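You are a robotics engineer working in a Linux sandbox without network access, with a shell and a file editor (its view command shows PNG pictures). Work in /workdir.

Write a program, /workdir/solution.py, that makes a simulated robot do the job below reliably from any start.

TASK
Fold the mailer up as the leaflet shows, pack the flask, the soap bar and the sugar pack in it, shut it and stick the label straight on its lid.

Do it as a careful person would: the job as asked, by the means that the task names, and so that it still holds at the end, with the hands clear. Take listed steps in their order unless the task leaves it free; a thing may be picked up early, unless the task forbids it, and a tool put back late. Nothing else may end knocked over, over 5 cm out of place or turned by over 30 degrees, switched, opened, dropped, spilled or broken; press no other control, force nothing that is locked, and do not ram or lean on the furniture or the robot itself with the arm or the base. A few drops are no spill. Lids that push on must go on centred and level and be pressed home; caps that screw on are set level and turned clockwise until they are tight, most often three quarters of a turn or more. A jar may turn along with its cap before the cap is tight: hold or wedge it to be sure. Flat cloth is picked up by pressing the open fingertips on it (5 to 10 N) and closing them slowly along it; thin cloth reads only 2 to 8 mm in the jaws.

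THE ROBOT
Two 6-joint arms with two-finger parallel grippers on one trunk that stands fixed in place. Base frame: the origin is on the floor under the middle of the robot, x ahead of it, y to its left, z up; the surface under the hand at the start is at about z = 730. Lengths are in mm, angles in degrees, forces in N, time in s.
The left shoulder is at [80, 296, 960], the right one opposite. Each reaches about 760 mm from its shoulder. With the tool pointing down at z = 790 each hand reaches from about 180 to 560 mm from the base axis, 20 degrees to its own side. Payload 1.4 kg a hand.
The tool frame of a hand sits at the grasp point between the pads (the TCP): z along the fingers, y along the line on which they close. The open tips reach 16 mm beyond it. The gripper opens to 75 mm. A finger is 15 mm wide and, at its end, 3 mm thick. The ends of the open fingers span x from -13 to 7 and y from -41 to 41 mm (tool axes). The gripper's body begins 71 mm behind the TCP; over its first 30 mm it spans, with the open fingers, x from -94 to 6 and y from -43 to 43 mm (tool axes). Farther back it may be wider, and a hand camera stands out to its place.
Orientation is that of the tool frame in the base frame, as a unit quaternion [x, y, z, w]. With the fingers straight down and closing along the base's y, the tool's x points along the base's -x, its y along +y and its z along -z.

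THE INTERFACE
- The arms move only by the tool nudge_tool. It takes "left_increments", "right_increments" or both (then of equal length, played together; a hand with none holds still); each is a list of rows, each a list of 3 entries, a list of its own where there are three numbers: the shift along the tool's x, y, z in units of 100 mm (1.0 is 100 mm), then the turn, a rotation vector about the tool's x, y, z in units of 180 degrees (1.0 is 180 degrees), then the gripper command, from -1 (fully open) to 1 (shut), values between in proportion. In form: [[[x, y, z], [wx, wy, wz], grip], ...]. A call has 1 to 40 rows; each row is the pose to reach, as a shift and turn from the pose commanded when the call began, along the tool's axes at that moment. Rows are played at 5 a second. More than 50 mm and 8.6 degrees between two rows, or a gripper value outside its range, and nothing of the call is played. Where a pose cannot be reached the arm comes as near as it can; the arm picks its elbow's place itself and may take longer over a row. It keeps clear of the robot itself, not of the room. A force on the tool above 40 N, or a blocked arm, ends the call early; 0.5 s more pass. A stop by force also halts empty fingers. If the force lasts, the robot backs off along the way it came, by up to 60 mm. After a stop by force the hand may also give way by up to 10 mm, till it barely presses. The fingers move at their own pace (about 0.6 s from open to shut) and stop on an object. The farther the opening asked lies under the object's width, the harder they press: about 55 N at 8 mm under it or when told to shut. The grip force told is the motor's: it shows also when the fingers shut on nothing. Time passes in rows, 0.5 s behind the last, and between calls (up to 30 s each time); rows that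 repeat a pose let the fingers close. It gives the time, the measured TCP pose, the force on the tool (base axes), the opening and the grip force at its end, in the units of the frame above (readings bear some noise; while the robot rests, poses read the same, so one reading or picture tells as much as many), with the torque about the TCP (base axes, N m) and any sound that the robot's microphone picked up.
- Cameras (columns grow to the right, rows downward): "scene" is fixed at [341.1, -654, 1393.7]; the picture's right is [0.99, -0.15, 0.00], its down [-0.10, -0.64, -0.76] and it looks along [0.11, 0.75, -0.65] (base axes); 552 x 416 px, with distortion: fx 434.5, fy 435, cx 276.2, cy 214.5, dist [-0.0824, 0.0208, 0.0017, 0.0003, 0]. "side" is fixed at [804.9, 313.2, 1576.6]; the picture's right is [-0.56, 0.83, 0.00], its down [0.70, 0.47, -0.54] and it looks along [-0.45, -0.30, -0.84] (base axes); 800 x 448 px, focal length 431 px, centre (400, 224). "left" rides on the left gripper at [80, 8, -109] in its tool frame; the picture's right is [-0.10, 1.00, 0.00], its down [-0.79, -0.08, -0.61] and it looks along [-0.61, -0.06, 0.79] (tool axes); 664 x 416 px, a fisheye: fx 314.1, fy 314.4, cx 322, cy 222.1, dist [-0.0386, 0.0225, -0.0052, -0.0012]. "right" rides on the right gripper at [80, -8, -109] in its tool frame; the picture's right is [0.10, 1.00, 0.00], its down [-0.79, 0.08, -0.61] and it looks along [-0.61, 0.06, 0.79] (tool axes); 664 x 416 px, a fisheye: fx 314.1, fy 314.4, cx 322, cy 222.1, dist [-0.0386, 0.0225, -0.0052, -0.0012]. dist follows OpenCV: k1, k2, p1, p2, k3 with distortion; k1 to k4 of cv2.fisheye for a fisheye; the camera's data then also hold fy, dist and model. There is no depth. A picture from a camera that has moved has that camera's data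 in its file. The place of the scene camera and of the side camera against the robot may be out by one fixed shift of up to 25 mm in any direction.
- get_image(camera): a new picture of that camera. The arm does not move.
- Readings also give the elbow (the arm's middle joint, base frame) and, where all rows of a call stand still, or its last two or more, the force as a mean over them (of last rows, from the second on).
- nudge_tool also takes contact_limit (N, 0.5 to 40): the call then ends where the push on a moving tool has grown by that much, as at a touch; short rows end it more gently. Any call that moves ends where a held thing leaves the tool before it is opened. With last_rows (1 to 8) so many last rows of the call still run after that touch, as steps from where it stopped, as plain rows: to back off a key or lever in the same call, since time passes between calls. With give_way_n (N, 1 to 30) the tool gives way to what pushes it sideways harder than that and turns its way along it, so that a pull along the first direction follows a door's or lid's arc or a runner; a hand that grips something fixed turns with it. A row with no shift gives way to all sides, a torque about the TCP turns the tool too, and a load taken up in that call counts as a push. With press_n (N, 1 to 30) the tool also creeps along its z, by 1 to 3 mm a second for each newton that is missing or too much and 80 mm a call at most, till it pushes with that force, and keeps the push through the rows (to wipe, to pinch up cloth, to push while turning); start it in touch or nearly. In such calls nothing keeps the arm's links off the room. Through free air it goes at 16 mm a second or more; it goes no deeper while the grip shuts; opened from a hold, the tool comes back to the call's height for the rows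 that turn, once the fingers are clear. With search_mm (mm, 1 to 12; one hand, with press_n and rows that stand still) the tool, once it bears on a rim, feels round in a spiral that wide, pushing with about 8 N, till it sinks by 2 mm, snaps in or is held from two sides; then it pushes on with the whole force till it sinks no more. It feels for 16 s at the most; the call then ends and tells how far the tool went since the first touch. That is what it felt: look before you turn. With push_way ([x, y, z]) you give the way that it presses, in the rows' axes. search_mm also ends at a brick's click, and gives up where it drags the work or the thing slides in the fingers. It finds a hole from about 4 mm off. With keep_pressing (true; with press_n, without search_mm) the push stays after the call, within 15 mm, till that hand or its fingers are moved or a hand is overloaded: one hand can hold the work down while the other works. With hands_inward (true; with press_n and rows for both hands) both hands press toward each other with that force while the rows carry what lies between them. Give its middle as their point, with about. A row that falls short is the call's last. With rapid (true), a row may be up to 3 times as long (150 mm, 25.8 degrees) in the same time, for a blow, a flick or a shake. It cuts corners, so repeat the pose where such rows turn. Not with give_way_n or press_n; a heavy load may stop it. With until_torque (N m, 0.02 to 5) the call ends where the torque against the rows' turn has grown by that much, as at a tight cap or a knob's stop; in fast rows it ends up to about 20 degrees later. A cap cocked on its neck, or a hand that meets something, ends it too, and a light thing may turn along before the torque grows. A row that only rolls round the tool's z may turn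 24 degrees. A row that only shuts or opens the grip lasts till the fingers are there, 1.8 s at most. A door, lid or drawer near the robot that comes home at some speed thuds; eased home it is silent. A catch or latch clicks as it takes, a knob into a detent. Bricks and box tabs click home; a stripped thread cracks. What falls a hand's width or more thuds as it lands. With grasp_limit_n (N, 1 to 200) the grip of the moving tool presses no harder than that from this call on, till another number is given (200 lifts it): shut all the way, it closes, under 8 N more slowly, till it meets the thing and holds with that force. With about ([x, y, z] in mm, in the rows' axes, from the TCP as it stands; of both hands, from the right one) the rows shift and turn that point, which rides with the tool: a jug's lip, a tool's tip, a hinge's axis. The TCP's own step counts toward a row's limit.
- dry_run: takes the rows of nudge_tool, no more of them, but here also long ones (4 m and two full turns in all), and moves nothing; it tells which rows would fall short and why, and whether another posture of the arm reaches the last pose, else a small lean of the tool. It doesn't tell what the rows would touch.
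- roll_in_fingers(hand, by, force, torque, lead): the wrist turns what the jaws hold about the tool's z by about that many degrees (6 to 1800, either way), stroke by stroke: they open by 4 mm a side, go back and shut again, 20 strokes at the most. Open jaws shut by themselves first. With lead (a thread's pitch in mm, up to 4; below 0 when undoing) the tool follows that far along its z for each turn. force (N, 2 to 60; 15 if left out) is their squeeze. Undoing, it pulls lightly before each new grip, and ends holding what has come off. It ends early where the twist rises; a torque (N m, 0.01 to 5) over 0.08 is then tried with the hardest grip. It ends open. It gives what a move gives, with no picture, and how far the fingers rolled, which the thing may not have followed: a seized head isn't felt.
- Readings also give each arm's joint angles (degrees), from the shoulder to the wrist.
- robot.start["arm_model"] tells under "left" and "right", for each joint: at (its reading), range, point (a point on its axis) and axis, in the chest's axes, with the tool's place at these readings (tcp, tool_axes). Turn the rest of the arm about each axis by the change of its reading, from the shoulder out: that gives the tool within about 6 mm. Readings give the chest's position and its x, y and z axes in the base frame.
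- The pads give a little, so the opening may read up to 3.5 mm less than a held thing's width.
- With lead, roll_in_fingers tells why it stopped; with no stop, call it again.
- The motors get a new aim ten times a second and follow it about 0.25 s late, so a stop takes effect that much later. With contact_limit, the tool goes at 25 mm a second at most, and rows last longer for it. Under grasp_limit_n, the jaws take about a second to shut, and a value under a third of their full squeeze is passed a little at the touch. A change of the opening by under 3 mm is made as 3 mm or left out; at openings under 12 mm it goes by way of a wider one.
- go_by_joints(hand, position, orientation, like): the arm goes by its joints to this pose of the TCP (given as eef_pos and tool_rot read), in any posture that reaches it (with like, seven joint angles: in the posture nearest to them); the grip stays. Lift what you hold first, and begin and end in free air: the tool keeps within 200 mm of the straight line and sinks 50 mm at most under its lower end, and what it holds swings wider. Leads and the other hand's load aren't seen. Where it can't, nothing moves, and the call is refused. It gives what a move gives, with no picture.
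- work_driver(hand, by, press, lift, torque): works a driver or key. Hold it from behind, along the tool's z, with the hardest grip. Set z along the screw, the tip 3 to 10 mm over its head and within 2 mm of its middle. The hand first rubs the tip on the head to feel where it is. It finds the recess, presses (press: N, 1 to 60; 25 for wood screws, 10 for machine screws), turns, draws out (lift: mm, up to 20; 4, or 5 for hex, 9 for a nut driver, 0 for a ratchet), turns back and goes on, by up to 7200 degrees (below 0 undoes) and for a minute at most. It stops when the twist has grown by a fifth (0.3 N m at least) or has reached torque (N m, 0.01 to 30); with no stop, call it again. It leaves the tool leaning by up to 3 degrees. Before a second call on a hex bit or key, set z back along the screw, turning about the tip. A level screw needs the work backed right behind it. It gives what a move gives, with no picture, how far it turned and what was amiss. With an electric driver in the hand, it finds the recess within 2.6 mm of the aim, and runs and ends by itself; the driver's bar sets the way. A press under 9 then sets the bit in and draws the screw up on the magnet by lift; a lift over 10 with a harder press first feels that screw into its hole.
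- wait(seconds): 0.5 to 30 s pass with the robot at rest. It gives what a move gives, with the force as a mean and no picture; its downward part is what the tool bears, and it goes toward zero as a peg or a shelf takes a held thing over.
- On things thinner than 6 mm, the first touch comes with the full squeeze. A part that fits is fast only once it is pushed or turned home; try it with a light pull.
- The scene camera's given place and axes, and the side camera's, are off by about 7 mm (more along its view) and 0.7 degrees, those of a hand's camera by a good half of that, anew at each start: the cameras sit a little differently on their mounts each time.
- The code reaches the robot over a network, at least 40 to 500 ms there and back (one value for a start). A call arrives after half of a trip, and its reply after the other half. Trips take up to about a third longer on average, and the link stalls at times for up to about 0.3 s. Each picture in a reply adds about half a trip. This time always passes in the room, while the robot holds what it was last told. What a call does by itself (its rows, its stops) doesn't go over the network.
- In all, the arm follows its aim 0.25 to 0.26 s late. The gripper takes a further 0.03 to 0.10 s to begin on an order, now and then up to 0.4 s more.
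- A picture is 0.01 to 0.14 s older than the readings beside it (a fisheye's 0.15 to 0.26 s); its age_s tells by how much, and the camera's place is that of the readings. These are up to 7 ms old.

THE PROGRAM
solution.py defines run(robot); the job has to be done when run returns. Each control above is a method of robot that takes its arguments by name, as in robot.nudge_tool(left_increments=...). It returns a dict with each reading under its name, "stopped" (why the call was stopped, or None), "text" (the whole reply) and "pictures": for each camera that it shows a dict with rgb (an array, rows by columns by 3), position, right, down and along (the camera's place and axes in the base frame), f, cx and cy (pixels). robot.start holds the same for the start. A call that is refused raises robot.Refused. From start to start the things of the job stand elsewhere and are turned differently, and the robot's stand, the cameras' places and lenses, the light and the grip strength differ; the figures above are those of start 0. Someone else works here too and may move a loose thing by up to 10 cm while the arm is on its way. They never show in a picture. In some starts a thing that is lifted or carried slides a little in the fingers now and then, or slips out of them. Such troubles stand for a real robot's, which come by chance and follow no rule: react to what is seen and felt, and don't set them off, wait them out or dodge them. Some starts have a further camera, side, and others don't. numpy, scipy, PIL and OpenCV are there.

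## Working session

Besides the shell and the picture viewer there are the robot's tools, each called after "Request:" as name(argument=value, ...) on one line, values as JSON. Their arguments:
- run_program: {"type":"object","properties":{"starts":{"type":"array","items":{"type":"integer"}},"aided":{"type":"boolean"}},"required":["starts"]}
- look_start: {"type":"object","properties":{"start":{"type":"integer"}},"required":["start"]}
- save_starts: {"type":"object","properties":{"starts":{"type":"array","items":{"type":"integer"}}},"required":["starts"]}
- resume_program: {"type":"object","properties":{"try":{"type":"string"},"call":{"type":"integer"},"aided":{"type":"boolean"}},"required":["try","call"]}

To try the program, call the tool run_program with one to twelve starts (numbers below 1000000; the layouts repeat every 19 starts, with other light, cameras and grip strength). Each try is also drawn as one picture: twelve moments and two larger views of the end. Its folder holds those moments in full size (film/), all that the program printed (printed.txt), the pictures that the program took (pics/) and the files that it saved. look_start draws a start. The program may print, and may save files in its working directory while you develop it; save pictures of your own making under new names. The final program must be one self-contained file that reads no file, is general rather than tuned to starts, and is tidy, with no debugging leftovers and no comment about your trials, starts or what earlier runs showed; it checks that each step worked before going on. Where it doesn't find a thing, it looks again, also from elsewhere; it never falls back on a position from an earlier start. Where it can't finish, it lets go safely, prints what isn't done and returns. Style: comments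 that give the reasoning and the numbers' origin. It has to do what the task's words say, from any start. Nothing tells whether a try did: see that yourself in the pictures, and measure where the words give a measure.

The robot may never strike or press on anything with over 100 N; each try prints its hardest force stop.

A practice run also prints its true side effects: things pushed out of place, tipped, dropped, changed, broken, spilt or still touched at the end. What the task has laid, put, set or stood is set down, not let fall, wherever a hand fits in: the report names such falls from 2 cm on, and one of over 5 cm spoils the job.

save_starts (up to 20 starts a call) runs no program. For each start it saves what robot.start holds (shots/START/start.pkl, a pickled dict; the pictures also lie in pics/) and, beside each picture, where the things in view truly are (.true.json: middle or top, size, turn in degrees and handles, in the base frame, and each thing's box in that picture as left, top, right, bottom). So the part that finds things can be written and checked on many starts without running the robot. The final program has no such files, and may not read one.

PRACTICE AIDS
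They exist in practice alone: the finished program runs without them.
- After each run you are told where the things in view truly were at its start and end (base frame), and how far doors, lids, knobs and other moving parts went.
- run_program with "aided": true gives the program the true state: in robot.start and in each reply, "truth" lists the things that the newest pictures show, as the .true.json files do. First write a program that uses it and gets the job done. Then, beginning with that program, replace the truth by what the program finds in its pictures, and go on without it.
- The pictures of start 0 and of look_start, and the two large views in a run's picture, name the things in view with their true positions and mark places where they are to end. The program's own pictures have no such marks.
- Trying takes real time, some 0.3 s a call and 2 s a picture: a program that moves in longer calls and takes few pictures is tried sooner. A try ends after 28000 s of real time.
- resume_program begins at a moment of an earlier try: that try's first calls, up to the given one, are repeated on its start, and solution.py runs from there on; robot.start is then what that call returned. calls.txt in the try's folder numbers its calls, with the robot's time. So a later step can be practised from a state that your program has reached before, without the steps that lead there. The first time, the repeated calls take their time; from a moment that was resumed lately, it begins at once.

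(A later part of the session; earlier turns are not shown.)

```bash
cd /workdir && cat tools/mock.py | cut -c1-260; sed -n '/^class Block/,$p' src/shape.py src/find.py | head -24
```

```text
"""kinematic dry run of solution.py: prints reach failures and clearance violations"""
import os,sys,pickle,glob,time,json,numpy as np
os.makedirs('/tmp/mock',exist_ok=True); os.chdir('/tmp/mock')
g={'__name__':'sol','MOCK':True}; exec(compile(open('/workdir/solution.py').read(),'solution.py','exec'),g)
n=sys.argv[1] if len(sys.argv)>1 else 12
st=pickle.load(open(f'/workdir/shots/{n}/start.pkl','rb'))
st['truth']=[t for f in glob.glob(f'/workdir/shots/{n}/pics/*.true.json') for t in json.load(open(f))['things']]
class R:
    start=st; Refused=ZeroDivisionError
    def reply(s):
        r={k:v for k,v in st.items() if k not in('pictures','arm_model','truth')}; r['text']=''
        for h,a in s.d.bot.arms.items():
            r[h+'_joint angles']=np.insert(a.goal,2,0); r[h+'_grip_width']=a.opening
        return r
    def nudge_tool(s,**k): return s.reply()
    def wait(s,**k): return s.reply()
    def go_by_joints(s,**k): return s.reply()
    def get_image(s,camera): return dict(text='',stopped=None,pictures={camera:st['pictures'][camera]})
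g['Tracker'].observe=lambda s,p,*a,**k:(setattr(p,'fit',(999,999,0,np.zeros(6))),999)[1]
g['Tracker'].search=lambda s,p,c:None
g['square_up']=lambda p,T:T
g['find']=lambda p,looks,T,*a:(0.9,T)
g['match']=lambda p,looks,T,*a:(0.9,T)
TT={t['name']:t for t in st['truth']}
def tp(k,z=0): return g['pose']([*TT[k]['centre'][:2],730+z],g['rot']('z',TT[k]['yaw']))
g['find_anywhere']=lambda ps,k,m:(0.9,tp(k,-g['BOUNDS'][k][0][2]))
g['find_blank']=lambda p:(0.9,tp('mailer'))
_check=g['Bot'].check
g['Bot'].check=lambda s,c,t:_check(s,c or 'no hand' not in t,t)
_prise=g['Folder'].fold_flat
g['Folder'].fold_flat=lambda s,name,least,peak:g['Rehearsal'].fold_flat(s,name,least,peak)
follow=g['Bot'].follow
def line():
    import inspect
    return [f'{f.function}:{f.lineno}' for f in inspect.stack() if f.filename=='solution.py' and f.function not in('go','went','creep')][:2]
def checked(s,hand,joints,openings,**k):
    a=s.arms[hand]; lag=a.lag.copy(); follow(s,hand,joints,openings,**k); o=s.posture(g['other'](hand)); worst={}
    for i in list(range(0,len(joints),2))+[-1]:
        read=g['balls'](a,joints[i]+a.push,openings[i]); true=g['placed'](a,joints[i],openings[i])[1]; x=true[2*len(g['ROUGH_FINGER']):]
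        v={'arms':g['distance'](true,o[1])-15,'guard':g['distance'](read,o[0])-35,'plat':np.min(np.maximum(read[:,0]-168,read[:,2]-900)-read[:,3]),'table':np.min(x[:,2]-x[:,3])-738+9*bool(len(a.load)),'joint':a.leeway(joints[i])}
        for kk,x in v.items(): worst[kk]=min(worst.get(kk,1e9),x)
    bad={kk:round(x) for kk,x in worst.items() if x<-0.5}
    if bad: d.say('BAD',hand,line(),bad)
g['Bot'].follow=checked
r=R(); d=g['Dev'](r); r.d=d; t=time.time()
try: g['experiment'](d); msg=f"mock ok, calls {d.n-g['N0']}, {time.time()-t:.0f} s"
except Exception:
    import traceback; msg='\n'.join([l[:170] for l in traceback.format_exc().split('\n') if '~' not in l and '^' not in l][-8:])
d.txt.flush(); print(*[l[:170] for l in open('log.txt').read().split('\n') if l and 'look' not in l and 'MARK' not in l and '] l [' not in l and '] r [' not in l],msg,sep='\n')
class Block:
    """Something that stands on the table: a pose, and its lowest and highest corner in that frame."""

    def __init__(self, T, bounds):
        self.T, (self.low, self.high) = T, np.array(bounds, float)

    def skin(self):
        (x0, y0, z0), (x1, y1, z1) = self.low, self.high
        return slab((z0, x0, x1, y0, y1), (z1, x0, x1, y0, y1), 15)

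    def distance(self, points):
        points = apply(inv(self.T), points)
        beyond = np.maximum(points - self.high, self.low - points)
        return np.linalg.norm(np.maximum(beyond, 0), axis=-1) + np.minimum(beyond.max(-1), 0)


def make_grids(step=9):
    grids = {}
    for k, (name, panel) in enumerate(PANELS.items()):
        low, high = panel.outline.min(0), panel.outline.max(0)
        grid = np.mgrid[low[0] + 2:high[0]:step, low[1] + 2:high[1]:step].reshape(2, -1).T
        grid = np.vstack([grid[inside(panel.outline, grid)], EDGE_AT[EDGE_PANEL == k]])
        grids[name] = np.c_[grid, np.full(len(grid), CARD / 2)]
    return grids
```

```bash
cd /workdir && export OMP_NUM_THREADS=1; cat > /tmp/lay.py <<'E'
import sys; sys.path.insert(0,'/workdir/tools')
from lib import *
FOOT={0:727,1:671,2:679,3:685,4:747,5:673,6:670,7:676,8:612,9:625,10:727,11:651,12:670,13:625,14:696,15:636,16:642,17:691,18:670}
ims=[]
for n in range(19):
    st=pickle.load(open(f'/workdir/shots/{n}/start.pkl','rb')); p=Picture('scene',st['pictures']['scene'])
    xs=np.arange(900,50,-4.0); ys=np.arange(760,-760,-4.0); P=np.stack([*np.meshgrid(xs,ys,indexing='ij'),np.full((len(xs),len(ys)),730.)],-1)
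    uv,ok=p.project(P.reshape(-1,3)); uv=uv.reshape(len(xs),len(ys),2).astype(np.float32); im=cv2.remap(p.rgb.astype(np.uint8),uv[...,0],uv[...,1],cv2.INTER_LINEAR); im[~ok.reshape(im.shape[:2])]=0
    if 'side' in st['pictures']:
        q=Picture('side',st['pictures']['side']); uv2,ok2=q.project(P.reshape(-1,3)); uv2=uv2.reshape(len(xs),len(ys),2).astype(np.float32); i2=cv2.remap(q.rgb.astype(np.uint8),uv2[...,0],uv2[...,1],cv2.INTER_LINEAR); m=(~ok&ok2).reshape(im.shape[:2]); im[m]=i2[m]
    L=layout(n); px=lambda Q: np.int32(np.c_[(760-Q[:,1])/4,(900-Q[:,0])/4])
    for k,c in (('flask',(0,255,0)),('soap bar',(255,0,255)),('sugar pack',(255,0,0)),('label',(0,0,255))):
        if k in L:
            (a,b,_),(e,f,_)=BOUNDS[k]; cv2.polylines(im,[px(apply(tpose(L[k]),np.array([[a,b,0],[e,b,0],[e,f,0],[a,f,0]])))],True,c,1)
    for y in (-400,0,400): cv2.circle(im,tuple(px(np.array([[400.,y]]))[0].tolist()),2,(255,255,0),-1)
    cv2.putText(im,str(n),(5,20),0,.7,(255,255,0),2); ims.append(im)
save(sheet(ims,4))
E
python3 /tmp/lay.py
```

```text
(no output)
```

View /workdir/v/a.png

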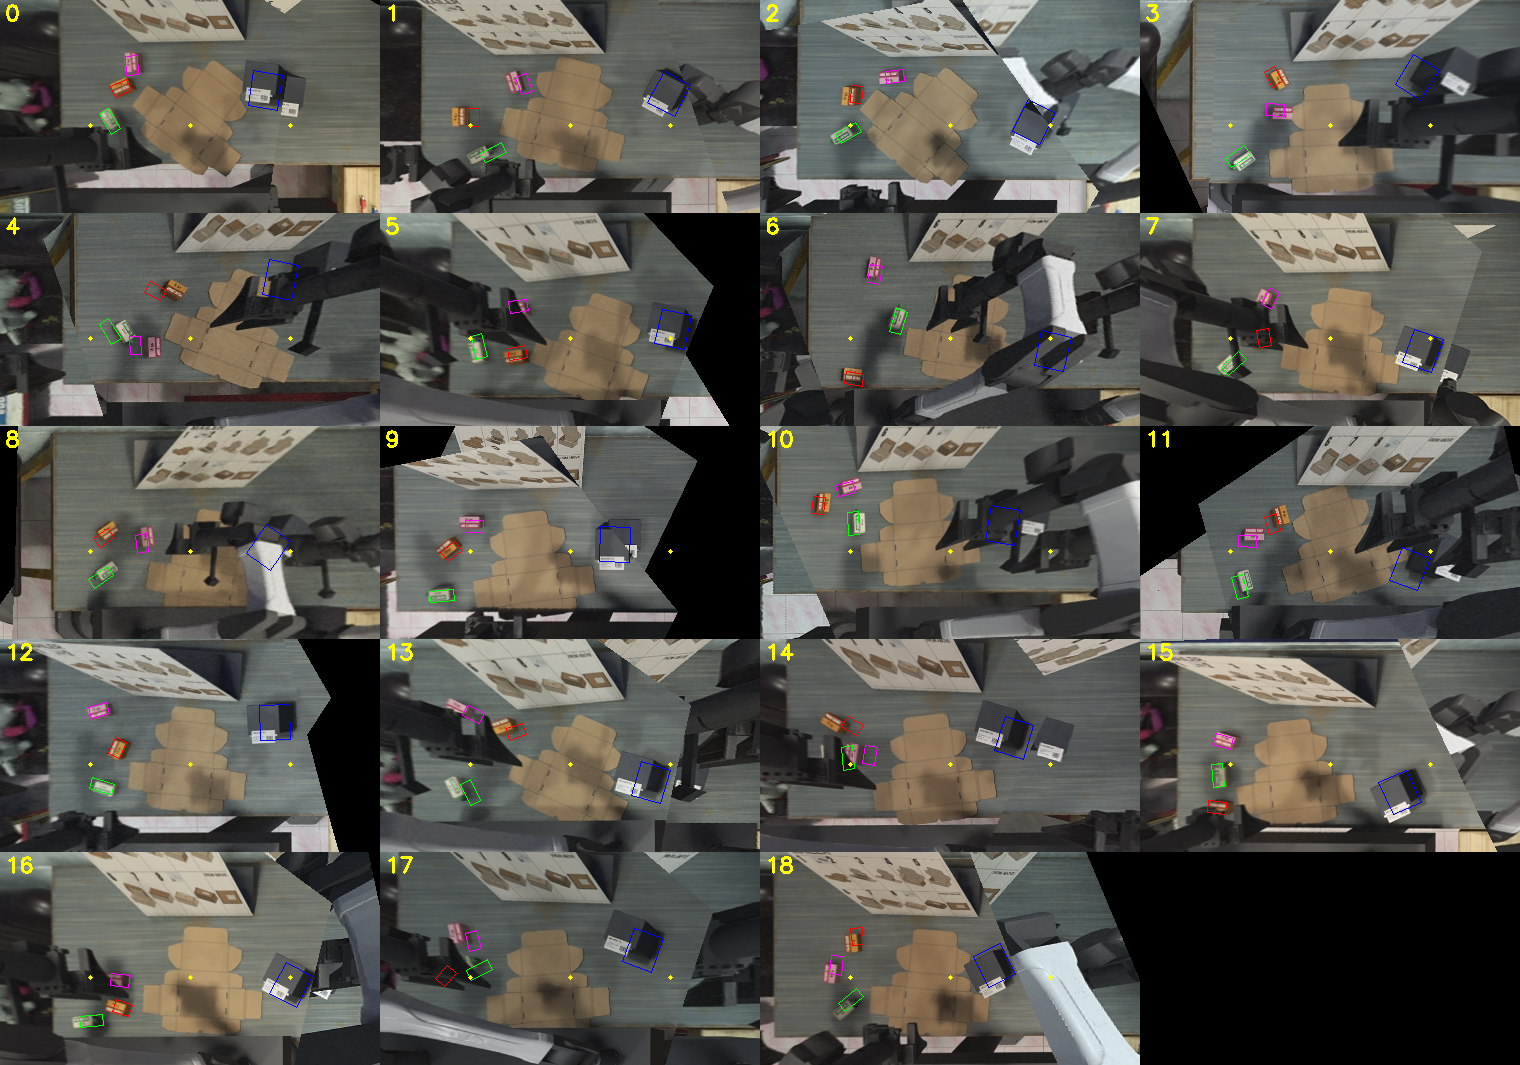

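```bash
cd /workdir && python3 tools/lg.py 81:5 0 300 | cut -c1-110 | grep -v "find " | head -60 | awk '{printf "%s | ", $0} NR%2==0{print ""}'; python3 tools/lg.py 81:5 578 720 | cut -c1-130 | grep -v "fr~2"
```

```text
[18] look l 294 off[1 -6 -1]  M300,-69,731 -109 | [40] DONE 0 find_mailer 21s | 
[56] DONE 1 find_things 30s flas[2 1 -5] soap[2 -3 1] suga[2 -4 0] labe[-3 -2 0] leaf[679 -24 -84] | [59] ee place for the sugar pack [385 240] 1 | 
[59] sugar pack left 0 0 1 | [70] left back ear panel left 86.0 -1 30 45 1 | 
[82] look l 219  lbe~26  M298,-68,732 -109 lbe=25 | [95] look l 209  lbe~84 WRONG lbe85/95 M299,-62,732 -108 lbe=95 | 
[95] left back ear panel right 86.0 -1 30 45 1.0 | [98] look r 208    | 
[109] look r 222  lbe~102  M301,-61,732 -108 lbe=104 | [109] DONE 2 raise_first_ear 8s | 
[109] DONE 3 raise_panel 0s | [109] right back ear panel left -86.0 1 30 45 0.4 | 
[112] look l 196 off[3 -2 -0]   | [122] look l 197 off[1 -6 -1] rbe~26  M303,-49,732 -108 rbe=5 | 
[134] look l 214  rbe~29  M303,-39,732 -109 rbe=27 | [147] look l 195  rbe~84  M304,-34,732 -108 rbe=75 | 
[160] look l 206  rbe~101 WRONG rbe99/104 M305,-40,732 -108 rbe=104 | [160] DONE 4 raise_panel 8s | 
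[162] ee place for the sugar pack [411 253] 0.7 | [162] sugar pack left 0 0 1 | 
[173] left inner panel left 0 -1 30 45 1.0 | [175] look l 250    | 
[185] look l 254  li~22  M305,-39,732 -108 liw=24 | [197] look l 263  li~38  M303,-39,732 -108 liw=44 | 
[210] look l 251  li~64  M303,-35,732 -108 liw=72 | [210] DONE 5 raise_panel 7s | 
[210] ck ear right left 0 1 1 | [222] right inner panel right -8 1 15 38 0.2 | 
[234] look r 254  ri~17  M291,-34,732 -85 | [234] right inner panel right 0 1 0 30 0.1 | 
[246] look r 249  ri~12  riw=11 | [258] look r 252  ri~18  M291,-33,732 -85 riw=21 | 
[270] look r 248  ri~25  M288,-34,732 -83 riw=28 | [270] right inner panel right -8 1 15 38 0.2 | 
[282] look r 260  ri~35  M287,-36,732 -83 riw=45 | [295] look r 242  ri~64  M287,-40,732 -83 riw=66 | 
[295] DONE 6 raise_panel 18s | [295] ck ear left left 0 1 1.0 | 
[585] find suga 0.76 [2 -1 0]
[585] ee place for the sugar pack [439 250] 0.9
[585] sugar pack left 0 0 1
[596] find suga 0.71 [3 -2 0]
[596] front panel left -85 1 30 45 0.4
[608] front panel left -28 1 15 38 0.3
[620] look l 176  fr~18  M341,-52,732 -83
[632] look l 170  fr~18  
[644] look l 171  fr~18  M341,-51,732 -83
[656] look l 169  fr~18  
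[668] look l 172  fr~18  
[680] look l 169  fr~18  
[680] front panel left -55 1 15 38 0.3
[687] Trouble with raising the front wall: the left hand cannot reach that far (joints [52 85 20 83 51 -33])
[695] look ls 546  fr~0 ba~-0 li~1 tu~-1  M343,-51,732 -83
[703] find soap 0.86 [2 1 0]
[703] ee place for the soap bar [553 220] 0.7
[703] soap bar left -45 0 1
[711] Trouble with raising the front wall: the left hand cannot reach that far (joints [5 78 12 91 92 54])
[711] GIVEN UP 7
[711] MARK end
```

```bash
cd /workdir && export OMP_NUM_THREADS=1; cat > /tmp/w.py <<'E'
import sys; sys.path.insert(0,'/workdir/tools')
import pickle,glob
for f in sorted(glob.glob('/workdir/runs/*/log.pkl')):
    if int(f.split('/')[-2][:3])<24: continue
    try: L=pickle.load(open(f,'rb'))
    except Exception as e: continue
    T={}; out=[]; prev={}
    for i,l in enumerate(L):
        nm,kw,r=l[:3]
        for t in r.get('truth') or []:
            if 'now' in t: T[t['name']]=t['now']
        if nm=='nudge_tool' and 5<kw.get('grasp_limit_n',0)<25:
            h='left' if 'left_increments' in kw else 'right'; ask=(1-kw[h+'_increments'][-1][2])*37.5
            if ask>30:
                ch=[f"{''.join(w[0] for w in k.split()[1:])}{prev.get(k,0):.0f}>{v:.0f}" for k,v in T.items() if abs(v-prev.get(k,0))>1.5]
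                out.append(f"{i}:L{kw['grasp_limit_n']} a{ask:.0f} w{r[h+'_grip_width']:.0f} f{r[h+'_grip_force']:.0f} {','.join(ch[:2])}")
        prev=dict(T)
    if out: print(f.split('/')[-2],' | '.join(out[:8]))
E
python3 /tmp/w.py | cut -c1-330 | tail -14
```

```text
041_start12 9:L14 a52 w62 f9  | 10:L14 a49 w49 f4 lbe0>50 | 11:L14 a49 w48 f3  | 21:L14 a52 w54 f6 lbe23>26 | 22:L14 a41 w43 f6 lbe26>79 | 32:L14 a39 w41 f0 lbe38>72 | 44:L14 a52 w67 f10  | 45:L14 a49 w51 f8 rbe0>49
045_start12 12:L14 a49 w62 f8  | 13:L14 a47 w50 f8 liw20>69 | 24:L14 a51 w57 f12 riw15>17 | 25:L14 a50 w56 f10 riw17>54,rwt-0>1 | 35:L14 a47 w54 f13 riw24>27 | 36:L14 a46 w52 f10 riw27>66 | 46:L14 a43 w44 f1 riw32>47,rwt0>5 | 47:L14 a41 w40 f0 riw47>81,rwt5>12
046_start12 8:L14 a53 w65 f9  | 9:L14 a53 w53 f0 fw0>3 | 19:L14 a53 w64 f10  | 20:L14 a52 w58 f11 fw3>51 | 30:L14 a52 w55 f13 fw23>27 | 31:L14 a47 w48 f8 fw27>76 | 42:L14 a33 w34 f2 fw37>72 | 43:L14 a56 w54 f0 fw72>89
048_start12 8:L14 a70 w70 f0  | 9:L14 a44 w44 f0 lbe75>128 | 22:L14 a70 w72 f0  | 23:L14 a63 w63 f0 rbe78>109 | 36:L14 a53 w65 f8  | 37:L14 a53 w54 f0 fw0>2 | 47:L14 a53 w67 f10  | 48:L14 a53 w52 f0 fw2>12
051_start12 12:L14 a57 w65 f9  | 13:L14 a58 w55 f8 lwt0>4,liw-0>44 | 24:L14 a57 w57 f6  | 25:L14 a58 w56 f1 liw19>22 | 26:L14 a58 w56 f6 lwt-0>5,liw22>56 | 39:L14 a57 w59 f6 liw26>33 | 40:L14 a58 w57 f0 lwt0>12,liw33>66 | 51:L14 a57 w58 f2 lwt1>3,liw31>39
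052_start12 12:L14 a70 w72 f3  | 13:L14 a65 w64 f0 liw-0>11 | 27:L14 a70 w70 f3  | 28:L14 a65 w66 f0  | 39:L14 a53 w58 f10 liw11>13 | 40:L14 a54 w56 f8 liw13>57 | 50:L14 a53 w54 f6 liw26>29 | 51:L14 a50 w49 f0 liw29>26
059_start12 9:L14 a70 w72 f0 
060_start12 9:L14 a70 w72 f0  | 10:L14 a75 w74 f0 fw80>96 | 22:L14 a69 w69 f0  | 23:L14 a75 w74 f0 fw82>98
064_start1 58:L14 a52 w65 f10  | 59:L14 a49 w49 f8 rbe0>48 | 69:L14 a52 w60 f9 rbe19>21 | 70:L14 a43 w44 f6 rbe21>71 | 81:L14 a52 w52 f1 rbe34>56 | 93:L14 a64 w63 f1 rbe69>75 | 94:L14 a51 w50 f0 rbe75>118 | 105:L14 a61 w62 f0 
064_start10 58:L14 a52 w54 f6 rbe0>2 | 59:L14 a49 w50 f4 rbe2>48 | 69:L14 a52 w52 f1 rbe18>21 | 70:L14 a43 w44 f7 rbe21>69 | 80:L14 a52 w54 f1 rbe32>35 | 81:L14 a31 w32 f0 rbe35>100 | 92:L14 a59 w60 f0 rbe63>76 | 93:L14 a54 w52 f0 rbe76>114
064_start15 58:L14 a52 w53 f5 rbe0>2 | 59:L14 a50 w50 f1 rbe2>41 | 69:L14 a52 w52 f3 rbe16>18 | 70:L14 a46 w48 f5 rbe18>57 | 80:L14 a52 w52 f2 rbe24>27 | 81:L14 a42 w43 f6 rbe27>69 | 92:L14 a41 w40 f0 rbe39>75 | 93:L14 a56 w56 f0 rbe75>88
064_start4 58:L14 a52 w65 f10  | 59:L14 a49 w49 f5 rbe1>50 | 60:L14 a49 w49 f3  | 72:L14 a52 w54 f6 rbe23>26 | 73:L14 a41 w42 f6 rbe26>76 | 84:L14 a69 w69 f0  | 85:L14 a41 w41 f0 rbe74>129 | 96:L14 a59 w60 f0 
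064_start7 58:L14 a52 w68 f10  | 59:L14 a49 w50 f8 rbe0>49 | 69:L14 a52 w58 f9 rbe21>23 | 70:L14 a42 w43 f6 rbe23>73 | 80:L14 a52 w51 f2 rbe34>58 | 92:L14 a65 w66 f0 rbe70>74 | 93:L14 a50 w50 f0 rbe74>120 | 104:L14 a60 w59 f0 
072_start12 23:L14 a45 w45 f0 l31>33 | 24:L14 a45 w45 f0 l33>40 | 25:L14 a38 w39 f0 l40>49 | 26:L14 a31 w32 f0 l49>59 | 28:L14 a60 w61 f0 l60>37 | 29:L14 a60 w61 f0 
```

```bash
cd /workdir && export OMP_NUM_THREADS=1; grep -l "crease_side(" runs/05*/solution.py runs/06*/solution.py | while read f; do sed -n '/^def experiment/,$p' $f | grep -q "crease_side\|swing_side" && ls -la $(dirname $f)/log.pkl; done; python3 tools/chain.py 58 0 999 2>&1 | sed 's/ e[-0-9]* [-0-9]*//g' | head -40
```

```text
-rw-r--r-- 1 agent agent 28095375 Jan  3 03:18 runs/051_start12/log.pkl
-rw-r--r-- 1 agent agent 29969647 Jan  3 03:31 runs/052_start12/log.pkl
-rw-r--r-- 1 agent agent 19326494 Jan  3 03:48 runs/053_start12/log.pkl
421 r l:w1.9 f57 [26.8 53.5 9.9] r:w25.0 f0 [30.0 52.2 13.6] F0.0 B0.0 
422 r l:w2.2 f56 [26.8 53.5 9.9] r:w40.0 f0 [30.0 52.2 13.6] F0.0 B0.0 
427 r l:w2.2 f56 [26.8 53.5 9.9] r:w2.2 f55 [30.0 52.2 13.6] F0.0 B0.0 
428 r l:w2.2 f56 [26.8 53.5 9.9] r:w2.6 f23 [30.0 52.2 13.6] F0.0 B0.0 
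429 l l:w29.8 f0 [26.8 53.5 9.9] r:w2.6 f23 [30.0 52.2 13.6] F0.0 B0.0 
431 r l:w29.8 f0 [26.6 53.5 9.9] r:w2.6 f12 [23.9 52.2 13.8] F0.0 B0.0 
432 r l:w29.8 f0 [26.6 53.5 9.9] r:w2.2 f56 [23.8 52.2 13.8] F0.0 B0.0 
433 l l:w74.2 f0 [26.6 53.5 9.9] r:w2.2 f56 [23.8 52.2 13.8] F90.3 B79.6 
436 l l:w74.2 f0 [45.7 74.7 22.6] r:w2.2 f56 [23.8 52.2 13.8] F90.3 B79.6 
437 l l:w74.2 f0 [47.8 76.5 24.0] r:w2.2 f56 [23.8 52.2 13.8] F90.3 B79.6 
438 l l:w65.6 f0 [53.5 71.8 24.0] r:w2.2 f56 [23.8 52.2 13.8] F90.3 B79.6 
439 l l:w57.3 f0 [71.9 63.3 19.5] r:w2.2 f56 [23.8 52.2 13.8] F90.3 B79.6 
440 l l:w48.6 f0 [88.9 60.7 18.4] r:w2.2 f56 [23.8 52.2 13.8] F90.3 B79.6 
441 l l:w51.8 f0 [88.9 70.6 33.1] r:w1.9 f56 [23.8 52.2 13.8] F90.3 B79.6 
442 l l:w36.5 f2 [89.2 64.9 74.0] r:w1.9 f56 [23.8 52.2 13.8] F90.3 B79.6 
443 l l:w18.9 f7 [89.3 56.2 108.0] r:w1.9 f56 [23.8 52.2 13.8] F90.3 B79.6 
444 l l:w18.9 f6 [89.3 56.1 108.2] r:w1.9 f56 [23.8 52.2 13.8] F90.3 B79.6 
445 l l:w12.8 f5 [90.3 52.6 121.4] r:w1.9 f56 [23.8 52.2 13.8] F90.3 B79.6 
446 l l:w12.8 f5 [90.3 52.9 121.6] r:w1.9 f56 [23.8 52.2 13.8] F90.3 B79.6 
447 l l:w11.5 f5 [90.4 54.8 121.5] r:w2.2 f56 [23.8 52.2 13.8] F90.3 B79.6 
448 l l:w8.6 f26 [90.4 57.8 121.6] r:w2.2 f56 [23.8 52.2 13.8] F90.3 B79.6 
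449 l l:w8.6 f27 [90.4 58.0 121.4] r:w2.2 f56 [23.8 52.2 13.8] F90.3 B79.6 
450 l l:w8.6 f27 [90.4 58.1 121.3] r:w2.2 f56 [23.8 52.2 13.8] F90.3 B79.6 
451 l l:w8.6 f26 [90.4 58.3 121.2] r:w2.2 f56 [23.8 52.2 13.8] F90.3 B79.6 
452 l l:w8.6 f27 [90.4 58.4 121.1] r:w2.2 f56 [23.8 52.2 13.8] F90.3 B79.6 
453 l l:w8.6 f26 [90.4 58.5 120.9] r:w2.2 f55 [23.8 52.2 13.8] F90.3 B79.6 
454 l l:w20.5 f0 [89.9 56.0 115.9] r:w2.2 f56 [23.8 52.2 13.8] F90.3 B79.6 
455 l l:w8.6 f38 [90.4 58.2 121.3] r:w2.2 f56 [23.8 52.2 13.8] F90.3 B79.6 
456 r l:w8.6 f38 [90.4 59.3 120.2] r:w30.4 f0 [21.3 52.2 13.9] F90.3 B79.6 
457 r l:w8.3 f38 [90.4 59.7 119.9] r:w30.4 f0 [21.3 52.2 13.9] F91.2 B79.6 
459 r l:w8.3 f37 [90.4 60.1 119.5] r:w74.6 f0 [21.3 52.2 13.9] F91.2 B81.9 
461 r l:w8.3 f38 [90.4 60.2 119.4] r:w74.6 f0 [21.6 52.4 17.0] F91.1 B81.9 
462 r l:w8.3 f38 [90.4 60.3 119.3] r:w74.6 f0 [48.1 62.4 27.2] F91.1 B81.9 
463 r l:w8.3 f38 [90.4 60.5 119.1] r:w74.6 f1 [48.4 54.3 23.4] F91.1 B81.9 
464 r l:w8.6 f39 [90.3 62.2 117.6] r:w67.5 f14 [39.3 43.1 50.7] F91.1 B81.9 
465 r l:w8.6 f38 [90.4 62.6 117.2] r:w61.4 f27 [41.9 -3.4 100.9] F91.1 B81.9 
466 r l:w8.6 f38 [90.3 62.6 117.1] r:w61.1 f25 [45.2 -5.5 102.8] F91.1 B81.9 
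467 r l:w8.6 f38 [90.4 62.8 116.9] r:w60.8 f27 [54.5 -5.1 103.8] F91.1 B81.9 
468 r l:w8.6 f38 [90.3 62.9 116.9] r:w60.8 f26 [62.7 5.5 103.0] F91.1 B81.9 
469 r l:w8.6 f39 [90.3 62.9 116.9] r:w60.8 f26 [67.3 11.9 102.4] F91.1 B81.9 
```

```bash
cd /workdir && export OMP_NUM_THREADS=1; python3 tools/chain.py 53 0 999 2>&1 | sed 's/ e[-0-9]* [-0-9]*//g; s/ F.*//' | awk '{k=$5 $6 $7 $10 $11 $12; if (k!=l) print; l=k}' | head -24
```

```text
327 r l:w74.9 f0 [0.0 0.0 0.0] r:w74.9 f0 [0.0 1.0 39.7]
333 r l:w74.9 f0 [0.0 0.0 0.0] r:w2.6 f34 [0.0 1.0 39.6]
334 l l:w0.0 f0 [0.0 -0.1 32.5] r:w2.6 f34 [0.0 1.0 39.6]
337 l l:w0.0 f0 [0.1 -0.1 32.5] r:w2.6 f35 [0.0 1.0 39.6]
345 l l:w2.2 f56 [-0.0 0.2 32.8] r:w2.6 f35 [0.0 1.0 39.6]
346 l l:w2.2 f56 [84.7 -1.1 18.6] r:w2.6 f35 [0.3 1.0 39.6]
347 l l:w1.9 f56 [42.2 -1.7 20.9] r:w2.6 f34 [0.3 1.0 39.6]
348 l l:w30.1 f0 [42.2 -1.6 24.7] r:w2.6 f34 [0.3 1.0 39.6]
356 l l:w2.6 f30 [42.9 8.7 2.4] r:w2.6 f35 [0.3 1.0 39.6]
357 l l:w2.2 f56 [0.2 108.7 -0.9] r:w2.6 f35 [0.3 1.0 39.6]
358 l l:w2.2 f56 [69.9 45.0 2.3] r:w2.6 f34 [0.3 1.0 39.6]
359 l l:w2.2 f56 [37.2 52.6 2.3] r:w2.6 f35 [0.3 1.0 39.6]
360 l l:w43.8 f0 [28.9 53.5 9.7] r:w2.6 f35 [0.3 1.0 39.6]
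363 r l:w43.8 f0 [28.8 53.5 9.7] r:w35.2 f0 [0.2 1.0 39.6]
375 r l:w2.6 f35 [28.7 53.5 9.7] r:w0.0 f43 [0.2 1.0 39.6]
383 r l:w2.6 f35 [28.7 53.5 9.7] r:w1.9 f56 [1.6 0.9 38.8]
384 r l:w2.6 f34 [28.7 53.5 9.7] r:w2.2 f56 [86.4 -2.1 17.5]
385 r l:w2.6 f35 [28.7 53.5 9.7] r:w2.2 f55 [41.2 -2.3 22.5]
386 r l:w2.6 f35 [28.7 53.5 9.7] r:w30.1 f0 [40.1 -1.5 30.2]
394 r l:w2.6 f34 [28.7 53.5 9.7] r:w2.6 f56 [43.7 10.8 -0.5]
395 r l:w2.6 f35 [28.5 53.5 9.7] r:w2.2 f56 [2.7 98.1 8.2]
396 r l:w2.6 f34 [28.5 53.5 9.7] r:w2.2 f56 [73.6 40.8 2.5]
397 r l:w2.6 f34 [28.5 53.5 9.7] r:w2.2 f56 [36.7 52.6 2.4]
398 r l:w2.6 f34 [28.4 53.5 9.7] r:w43.8 f0 [32.0 52.3 13.4]
```

```bash
cd /workdir && export OMP_NUM_THREADS=1; cp -r src old/src_ctx12a; cat tools/ed.py; python3 - <<'E'
import sys; sys.path.insert(0,'/workdir/tools')
from lib import *
print([k for k in layout(1) if 'mailer ' not in k])
for l in log(63):
    if l[0]=='get_image': print(list(l[2])); break
for n in range(19):
    st=pickle.load(open(f'/workdir/shots/{n}/start.pkl','rb')); L=layout(n); out=[]
    for c in ('scene','side','left'):
        if c not in st['pictures']: continue
        p=Picture(c,st['pictures'][c]); ys=np.arange(380,700,2.); xs=np.arange(300,800,10.)
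        P=np.stack([*np.meshgrid(xs,ys,indexing='ij'),np.full((len(xs),len(ys)),730.)],-1); uv,ok=p.project(P.reshape(-1,3)); uv=uv.reshape(len(xs),-1,2).astype(np.float32)
        g=cv2.remap(p.rgb.astype(np.float32),uv[...,0],uv[...,1],cv2.INTER_LINEAR,borderMode=cv2.BORDER_REPLICATE)[...,1]; d=np.median(np.abs(g[:,4:]-g[:,:-4]),0); out.append(f'{c[:2]}{ys[d.argmax()+2]:.0f}' if d.max()>12 else '-')
    print(n,*out,'items',max(L[k]['centre'][1] for k in ITEMS),end=' | ')
E
```

```text
def sub(f,a,b,n=1):
    f=f if '/' in f else f'/workdir/src/{f}.py'
    s=open(f).read(); assert s.count(a)==n or (n==0 and a in s),(f,a,s.count(a)); open(f,'w').write(s.replace(a,b))
def put(f,start,end,new):
    """replace from `start` up to (not including) `end` (None: the file's end)"""
    f=f if '/' in f else f'/workdir/src/{f}.py'
    s=open(f).read(); assert s.count(start)==1,(start,s.count(start)); a=s.index(start); b=len(s) if end is None else s.index(end,a+1); open(f,'w').write(s[:a]+new+s[b:])
['mailer', 'flask', 'soap bar', 'sugar pack', 'label']
['stopped', 'text', 'taken', 'truth', 'pictures']
0 sc520 si540 le552 items 320.0 | 1 sc596 - le562 items 386.0 | 2 sc612 si598 - items 407.0 | 3 - si552 le560 items 367.0 | 4 sc464 si510 le482 items 319.0 | 5 - si508 - items 363.0 | 6 sc568 si562 - items 383.0 | 7 sc554 - le544 items 385.0 | 8 sc548 - le566 items 355.0 | 9 - - le682 items 512.0 | 10 - - - items 526.0 | 11 - - le580 items 361.0 | 12 sc570 - le594 items 364.0 | 13 - - - items 398.0 | 14 - - le610 items 407.0 | 15 sc612 si642 le638 items 452.0 | 16 sc556 - le550 items 393.0 | 17 - - le658 items 496.0 | 18 - - - items 454.0 | 
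```

```bash
cd /workdir && cat > /tmp/e1.py <<'E'
import sys; sys.path.insert(0,'/workdir/tools')
from ed import *
# --- arm, bot, tracker
sub('arm',"""        for _ in range(rounds if self.leeway(q) > -10 else 0):""","""        for _ in range(max(rounds, q[2] < 50) if self.leeway(q) > -10 else 0):      # a stretched elbow magnifies small errors""")
sub('arm',"max(rounds, q[2] < 50)","max(rounds, int(q[2] < 50))")
sub('bot',"""        self.clicks = dict.fromkeys(HANDS, 0)       # heard while this hand moved
""","""        self.clicks = 0             # heard so far; each of the four tabs clicks home
""")
sub('bot',"""        self.reply = reply
""","""        self.reply = reply
        self.clicks += str(reply.get('heard')).count('click')
""")
sub('bot',"""        self.clicks[hand] += str(self.reply.get('heard')).count('click')
""","")
put('bot',"    def glance(self","    def look(self",'''    def glance(self, *names, moved=0, changed=None, spread=8, otherwise=None):
        """Take pictures and bring the mailer's state up to date. Returns how many edge points fit.
        Changed gives the angles at which creases should now stand, otherwise those at which a failure would leave them."""
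        pictures = [self.picture(name) for name in names]
        self.tracker.loosen(moved, changed or {}, spread)
        return self.tracker.update(pictures, changed or (), otherwise)

''')
put('bot',"        best, self.to_beat = options[0], -np.inf","    def choose(self",'''        outer, best, highest = self.to_beat, options[0], -np.inf
        for option in options:
            self.to_beat = highest
            score = rating(*option)
            if score > highest:
                best, highest = option, score
            if highest > 0.7:
                break
        self.to_beat = outer
        return best, highest

''')
sub('track','''    def update(self, pictures, creases=()):
        """Take these pictures in, starting from what was expected or, if more edges then fit, from the result of a search.
        Returns how many edge points fit."""''','''    def update(self, pictures, creases=(), otherwise=None):
        """Take these pictures in, starting from what was expected or, if more edges then fit, from the other angles given
        or else from the result of a search. Returns how many edge points fit."""''')
sub('track','''        if not trials[1][0].search(pictures, creases):
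''','''        if otherwise:
            trials[1][0].loosen(0, otherwise, 4)
        elif not trials[1][0].search(pictures, creases):
''')
sub('track',"        best = int(counts[-1] > counts[0] + 8)\n","        best = int(counts[-1] > counts[0] + 8)\n        self.counts = counts\n")

# --- prising
sub('fold','''ROLLED = {'outer': 89.6, 'top': 80.4, 'inner': 98.9, 'front ear': 89.5, 'back ear': 89.5}
''','''# A side's angles (outer wall, top strip, inner wall, front ear, back ear) when it is rolled, and when it has sprung open again.
ROLLED = (89.6, 80.4, 98.9, 89.5, 89.5)
SPRUNG = (52, 48, 66, 99, 92)


def side_angles(side, angles):
    return dict(zip([f'{side} {part}' for part in ('outer', 'top', 'inner', 'front ear', 'back ear')], angles))
''')
sub('fold','''    def prise_plan(self, name, peak, tilt):
        """Where the inner finger stands, and the steps of one pass: tilt, jaw opening there, opening asked."""''','''    def prise_plan(self, name, peak, tilt, tighter=0):
        """Where the inner finger stands, and the steps of one pass: tilt, jaw opening there, and how much less is asked."""''')
sub('fold','''            steps = [(0 if rest > 8 else -3, edge, 18), (tilt, behind * cos(tilt) + length * cos(slant) - 2, 14)]
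''','''            # The squeeze makes the inner finger slide. It must not get past the crease, or the whole blank is lifted.
            squeeze = 18 if rest > 12 else behind - 1 + tighter
            steps = [(0 if rest > 8 else -3, edge, min(squeeze, 18)), (tilt, behind * cos(tilt) + length * cos(slant) - 2, min(squeeze, 14))]
''')
sub('fold','''    def prise(self, name, peak):''','''    def prise(self, name, peak, tighter=0, outwards=0):''')
sub('fold','''        behind, steps, peak = self.prise_plan(name, peak, tilt)

        def place(*state):
            return self.prise_pose(name, along, way, pitch, behind, *state)
''','''        behind, steps, peak = self.prise_plan(name, peak, tilt, tighter)
        press = PRESS * (1.4 if name == 'front' and self.tracker.angles[name] < 12 else 1)      # a long crease, not yet broken

        def place(*state):
            return self.prise_pose(name, along, way, pitch, behind - outwards, *state)
''')
sub('fold',"self.go(hand, T, push=PRESS, point=tip)","self.go(hand, T, push=press, point=tip)")
sub('fold',"opening=[width - squeeze], push=PRESS,","opening=[width - squeeze], push=press,")
put('fold',"    def fold_flat(self","    # ------------------------------------------------------------ pinching",'''    def fold_flat(self, name, least, peak):
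        """Fold a panel, pass by pass, till it stays at the least angle or more. After a pass in vain
        the jaws close further or less far, and the fingers stand further out or in (mm)."""
        variants = [(0, 0), (3, 2), (-2, 0), (5, -3), (1, 4), (12, 0)]
        for _ in range(12):
            before = self.tracker.angles[name]
            if before >= least:
                return
            self.prise(name, peak, *variants[0])
            if self.tracker.angles[name] < max(before + 3, 5):
                variants.append(variants.pop(0))
            elif self.tracker.angles[name] > 12:
                variants.sort(key=any)
        raise Failure(f'the {name} panel does not stay up')

''')
# --- breaking the top crease
put('fold',"    def swing_side(self","    def raise_back(self",'''    def swing_side(self, side, opening, start, *stops):
        """Pinch a side's inner wall and lead the side through these stops: the pads' distance from the flat blank's middle,
        and the angles of outer wall, top strip and inner wall. Start gives the first one from the angles at rest."""
        s = SIDES[side]

        def place(pitch, X, *angles):
            return self.pinch_pose(side + ' inner', (s * X, 0), 90 + s * (90 - pitch), s, side_angles(side, angles))

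        def first():
            return start(*[self.tracker.angles[name] for name in side_angles(side, range(3))])

        def rating(pitch):
            T = place(pitch, *first())
            keys = [(T @ pose([0, 0, -80]), opening), (T, opening)] + [(place(pitch, *stop), 3) for stop in stops]
            return self.rate(side, keys, self.posture(other(side)))

        pitch, = self.choose([(10,), (18,), (25,), (0,), (34,)], rating, f'the {side} side')
        self.pinch(side, lambda: place(pitch, *first()), opening, 200, 80)
        last = first()
        for stop in stops:
            self.go(side, *[place(pitch, *row) for row in np.linspace(last, stop, 6)[1:]], speed=8, hold=8,
                    push=-5 * UP if stop[1] < 10 else None)
            last = stop
        self.let_go(side, min(opening, 44), 80)

    def raise_side(self, side):
        """Swing a side up once, so that a finger can get under it."""
        self.swing_side(side, 36, lambda *rest: (210, *rest), (210, 95, 0, 5), (210, 45, 0, 10))
        self.look(side, moved=4, changed=side_angles(side, (37, 0, 38)), spread=3, otherwise=side_angles(side, (0, 0, 65)))

    def break_top(self, side):
        """Break the crease of the narrow top strip, which else stays straight while the soft one beside it takes the bend,
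        and the tabs miss their slots. The pads cover the inner wall, the strip and 6 mm more; the table backs the outer wall."""
        self.swing_side(side, 56, lambda outer, top, inner: (168, outer, top + 0.55 * inner, 0),
                        (170, 4, 105, 0), (171, 85, 30, 0), (171, 45, 45, 0))
        self.look(side, moved=4, changed=side_angles(side, (30, 52, 19)), spread=3, otherwise=side_angles(side, (24, 1, 59)))

''')
sub('fold',"(holder, 46, 88)):","(holder, 46, 89)):")
put('fold',"    def draw_down(self","    # ------------------------------------------------------------ rolling",'''    def hold_side(self, side):
        """Hold the box down by a side that is rolled."""
        def rating(*option):
            T = self.side_pose(side, *option)
            return self.rate(side, [(T @ pose([0, 0, -65]), 36), (T, 36, TIP)], cards=[self.card()] * 2)

        option = self.choose([(5, 25, 30), (-5, 25, 20), (10, 30, 35)], rating, f'the rolled {side} side')
        self.park(other(side))
        self.pinch(side, lambda: self.side_pose(side, *option), 36)

    def draw_down(self, side, Y, pitch):
        """Take an ear's end higher up and push it down to the floor, which draws its wall upright."""
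        self.go(side, self.arms[side].true_pose())
        self.go(side, self.here(side), self.side_pose(side, Y, 26, pitch), opening=[26, 26], speed=8)
        self.go(side, self.here(side), opening=[0], speed=10, grasp_limit_n=25, hold=4)
        self.go(side, self.side_pose(side, Y, 19, pitch), push=-16 * UP, hold=6)

''')
put('fold',"    # The two fingertips' way, as distance","    def roll_path(self",'''    # The two fingertips' way, as distance from the box's middle and height. The leading one stays on the middle of the
    # inner wall, leads it over the ears and folds it down; the other gets under the outer wall and pushes it upright.
    # They rise a little at the end, which keeps the tabs from jamming on the floor short of their slots.
    ROLL = (((183, 59), (215, 13)), ((128, 60), (160, 14)), ((118.5, 67.5), (146, 28)), ((108, 77), (134, 40)), ((87, 85), (117, 46)),
            ((71, 82), (101, 44)), ((61, 64), (102, 34)), ((66, 37), (106, 28)), ((85, 30), (106, 29)), ((99.9, 35), (100, 35)))

''')
put('fold',"        self.clicks[side] = 0\n","    def press_home(self",'''        for T, opening in self.roll_path(side, *option):
            self.go(side, T, opening=[opening], speed=6, grasp_limit_n=200, hold=2 if opening > 5 else 5)
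        for lower in (10, 18):
            if self.arms[side].width > 11.5:
                self.go(side, pose(-lower * UP) @ T, pose((12 - lower) * UP) @ T, opening=[26, 0], speed=4, hold=5)
        self.check(7.5 < self.arms[side].width < 18, f'the {side} inner wall has not come down')     # three layers of card
        self.tracker.loosen(2, side_angles(side, ROLLED), 1)

    def press_tabs(self, side, forces, clicks):
        """Push down, harder step by step, till so many tabs have clicked."""
        T = self.here(side)
        try:
            for force in forces:
                if self.clicks < clicks:
                    self.go(side, T, push=-force * UP, hold=5)
            self.go(side, self.arms[side].true_pose())
        except Stopped:     # the arm can push no harder in this posture
            self.anchor(side)

    def seat(self, side, clicks):
        """Hold a rolled side just so loosely that the card can slide, and drag its tabs down."""
        self.go(side, self.here(side), opening=[7.5], hold=5)
        self.press_tabs(side, (8, 14, 19, 24), clicks)

    def close_side(self, side, pitch=None):
        """Roll a side while the other hand holds the box, and again if it springs open. An ear whose wall leans out by over
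        6 degrees holds the top strip up; a holder that has the back ear, at this pitch, then draws both walls upright."""
        holder, clicks = other(side), self.clicks + 2
        for _ in range(3):
            try:
                self.go(holder, self.here(holder), push=-10 * UP)
                self.roll(side)
                T = self.here(side)
                self.seat(side, clicks)
                if pitch and self.clicks < clicks:
                    self.go(side, self.here(side), T, T, opening=[14, 14, 5.5], speed=5, hold=5)       # clamps the ears meanwhile
                    for Y in (-16, 20):
                        self.draw_down(holder, Y, pitch)
                    self.seat(side, clicks)
            except Failure as trouble:
                print(f'Trouble with rolling the {side} side: {trouble}')
                self.anchor(side)
            self.let_go(side, 30, 90)
            self.look(side, moved=4, changed=side_angles(side, ROLLED), spread=1, otherwise=side_angles(side, SPRUNG))
            if self.clicks >= clicks or self.tracker.angles[side + ' outer'] > 75:
                self.tracker.loosen(0, {**side_angles(side, ROLLED), 'front': 88}, 1.5)
                return
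        raise Failure(f'the {side} side does not stay rolled')

''')
sub('fold',"        self.press_tabs(side, (8, 12, 16, 20, 25, 30))","        self.press_tabs(side, (8, 12, 16, 20, 25, 30), min(self.clicks + 2, 4))")
# --- stages
put('job',"        self.crease_side(side)\n","    def load(self",'''        if self.lacks(side + ' outer', 15):
            self.raise_side(side)
        self.require(side + ' outer', 15)
        for _ in range(2):
            if self.lacks(side + ' top', 30):
                self.break_top(side)
        self.require(side + ' top', 30)
        self.let_go(holder)

    def fold_body(self, site):
        """Raise the back wall, which does not stand by itself, and roll the left side over the ears."""
        if self.lacks('left outer', 75):
            self.clear_way([site])
            # While the lid lies flat, the leaflet may keep the blank short of its site.
            self.shift(max((pose([-back, 0, 0]) @ site for back in range(0, 100, 5)), key=lambda M: min(self.clearance(M), 8)))
            self.park('left')
            self.raise_back('left', site)
            self.close_side('left', self.hold_back_ear('right'))
            self.let_go('right', 30, 90)
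            self.look('right', moved=4, changed={'back': 85, 'right outer': 20}, spread=3)

    def fold_right_side(self, site):
        if self.lacks('right outer', 75):
            self.shift(site)
            self.hold_side('left')
            self.close_side('right')
            self.let_go('left', 30)

    def lock_sides(self):
        for side in HANDS[::-1]:
            if self.clicks < 4:
                self.park(other(side))
                self.press_home(side)
        self.check(self.clicks >= 4, f'only {self.clicks} of the four tabs have clicked home')
        for hand in HANDS:
            self.park(hand)
        self.look('scene', moved=3, changed={'back': 87, 'lid': 0}, spread=2)

''')
sub('job',"""          ('rolling the sides over the ears', 'fold_body'),
""","""          ('raising the back wall and rolling the left side', 'fold_body'),
          ('rolling the right side', 'fold_right_side'),
""")
sub('job',"'fold_body', 'load',","'fold_body', 'fold_right_side', 'load',")
sub('job','''    def fold_flat(self, name, least, peak):''','''    def seat(self, side, clicks):
        self.press_tabs(side, [19], clicks)
        self.clicks = clicks

    def fold_flat(self, name, least, peak):''')
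# --- sliding
sub('pack',"""            keys = [(place(*touch, t), opening, TIP) for t in (0, 1)] + [(pose(50 * UP) @ place(*touch, 0), opening)]
            return self.rate(hand, keys, cards=[card] * 3, but=[name])""","""            keys = [(place(*touch, t), opening, TIP) for t in (0, 1)] + [(pose(50 * UP) @ place(*touch, t), opening) for t in (0, 1)]
            return self.rate(hand, keys, cards=[card] * 4, but=[name])""")
sub('pack',"self.go(hand, pose(70 * UP) @ place(*touch, 1))","self.go(hand, pose(50 * UP) @ place(*touch, 1))")
put('pack',"    def clear_way(self","    # ------------------------------------------------------------ packing",'''    def clear_way(self, sites):
        """Slide aside the items that lie where the mailer is to go."""
        self.clear(self.work_area(sites), ITEMS)

    def clear(self, area, names):
        for name in 3 * names:
            if name in self.things and self.things[name].distance(area).min() < self.margin:
                self.locate(name)
                if self.things[name].distance(area).min() < self.margin:
                    self.set_aside(name, area, names)

    def set_aside(self, name, area, movable, suits=lambda goal: 1):
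        """Slide an item, by the shortest free way, to a place that lies off this area and suits.
        Where there is none, the other movable items make room first."""
        thing, card, tree = self.things[name], self.card(), cKDTree(area)
        movable = tuple(one for one in movable if one != name)

        def room(T, but):
            points = apply(T, thing.skin())
            return min(card.query(points, distance_upper_bound=60)[0].min(),
                       *[one.distance(points).min() for key, one in self.things.items() if key not in (name, *but)])

        def rating(goal, but=()):
            score = (tree.query(apply(goal, thing.skin()), distance_upper_bound=90)[0].min() - self.margin - 6) / 15
            if score > 0:
                score = min(score, (room(goal, but) - 12) / 8)
            if score < 0 or min(room(T, but) for T in way(goal)) < min(room(thing.T, but) - 2, 8):
                return -1
            return min(score, suits(goal))

        def way(goal):
            return [between(thing.T, goal, t) for t in np.linspace(0.1, 1, 10)]

        x, y = thing.T[:2, 3]
        goals = [pose(thing.T[:3, 3] + length * rot('z', heading)[:, 0], rot('z', turn) @ thing.T[:3, :3])
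                 for length in range(30, 260, 25) for turn in (0, 35, -35, 70, -70) for heading in range(0, 360, 20)]
        # So far the arms reach, and the table is sure to.
        goals = [(T,) for T in goals if min(x, 290) <= T[0, 3] < 570 and 130 < T[1, 3] * np.sign(y) < max(abs(y), 430)]
        (goal,), score = self.best(goals, rating)
        if score < 0:
            goal, = self.choose(goals, lambda T: rating(T, movable), f'a free place for the {name}')
            self.clear(np.vstack([area] + [apply(T, thing.skin()) for T in way(goal)[2:]]), movable)
        self.slide(name, goal)
        thing.T = goal
        self.locate(name)

''')
sub('pack','''        card = self.card()
        self.locate(name)
        for _ in range(3):
            if max(self.rate_grip(name, self.things[name].T, card, *grip) for grip in self.GRIPS) < 0.15:
                self.set_aside(name, self.work_area([self.tracker.M]))
''','''        def ease(T):
            return max(self.rate_grip(name, T, card, *grip) for grip in self.GRIPS) - 0.15

        card = self.card()
        self.locate(name)
        for _ in range(3):
            if ease(self.things[name].T) < 0:
                self.set_aside(name, self.work_area([self.tracker.M]), ITEMS, ease)
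''')
# --- dev
sub('dev',"""        pickle.dump(s.log, open('log.pkl', 'wb'))""","""        def small(r):
            if not r.get('pictures'): return r
            return {**r, 'pictures': {k: {**p, 'rgb': cv2.imencode('.jpg', np.uint8(p['rgb'])[..., ::-1], [cv2.IMWRITE_JPEG_QUALITY, 93, cv2.IMWRITE_JPEG_SAMPLING_FACTOR, cv2.IMWRITE_JPEG_SAMPLING_FACTOR_444])[1].tobytes()} for k, p in r['pictures'].items()}}
        L = [(n, kw, small(r), {k: v.astype(np.float64)[np.triu_indices(len(v))] if k == 'P' else v for k, v in ex.items()}) for n, kw, r, ex in s.log]
        for k in range(0, len(L), 300): pickle.dump(L[k:k + 300], open(f'log{k // 300}.pkl', 'wb'))""")
sub('/workdir/tools/lib.py',"""def log(run):
    return pickle.load(open(folder(run)+'/log.pkl','rb'))""","""import functools
@functools.lru_cache(2)
def log(run):
    if os.path.exists(folder(run)+'/log.pkl'): return pickle.load(open(folder(run)+'/log.pkl','rb'))
    L=sum([pickle.load(open(f,'rb')) for f in sorted(glob.glob(folder(run)+'/log?.pkl'))],[])
    for n,kw,r,ex in L:
        for p in (r.get('pictures') or {}).values(): p['rgb']=cv2.imdecode(np.frombuffer(p['rgb'],np.uint8),1)[...,::-1].copy()
        if 'P' in ex:
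            k=len(ex['x0']); P=np.zeros((k,k)); P[np.triu_indices(k)]=ex['P']; ex['P']=P+np.triu(P,1).T
    return L""")
sub('/workdir/exp/common.py',"def aided_look(b, *names, moved=0, changed=None, spread=8):","def aided_look(b, *names, moved=0, changed=None, spread=8, otherwise=None):")
sub('/workdir/exp/common.py',"spread=spread, true","spread=spread, otherwise=otherwise, true")
sub('/workdir/exp/common.py',"n = [tr.update(ps, changed or ())]","n = [tr.update(ps, changed or (), otherwise)]\n    if otherwise and not MOCK: d.say('either', tr.counts)")
E
python3 /tmp/e1.py && head -8 tools/lib.py && grep -n "cos(\|def sin\|def cos" src/base.py | head; python3 -c "
import cv2; print(cv2.__version__, cv2.IMWRITE_JPEG_SAMPLING_FACTOR_444)"
```

```text
import pickle,sys,json,glob,os
import numpy as np
from where import folder,every
np.set_printoptions(precision=2,suppress=True,linewidth=170)
def _load(*names):
    for n in names: exec(compile(open(f'/workdir/src/{n}.py').read(),f'/workdir/src/{n}.py','exec'),globals())
_load(*open('/workdir/src/ORDER').read().split())
import functools
80:    return np.linalg.norm(A[:3, 3] - B[:3, 3]), np.degrees(np.arccos(np.clip(cosine, -1, 1)))
91:def cos(deg):
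92:    return np.cos(np.radians(deg))
95:def sin(deg):
4.12.0 1118481
```

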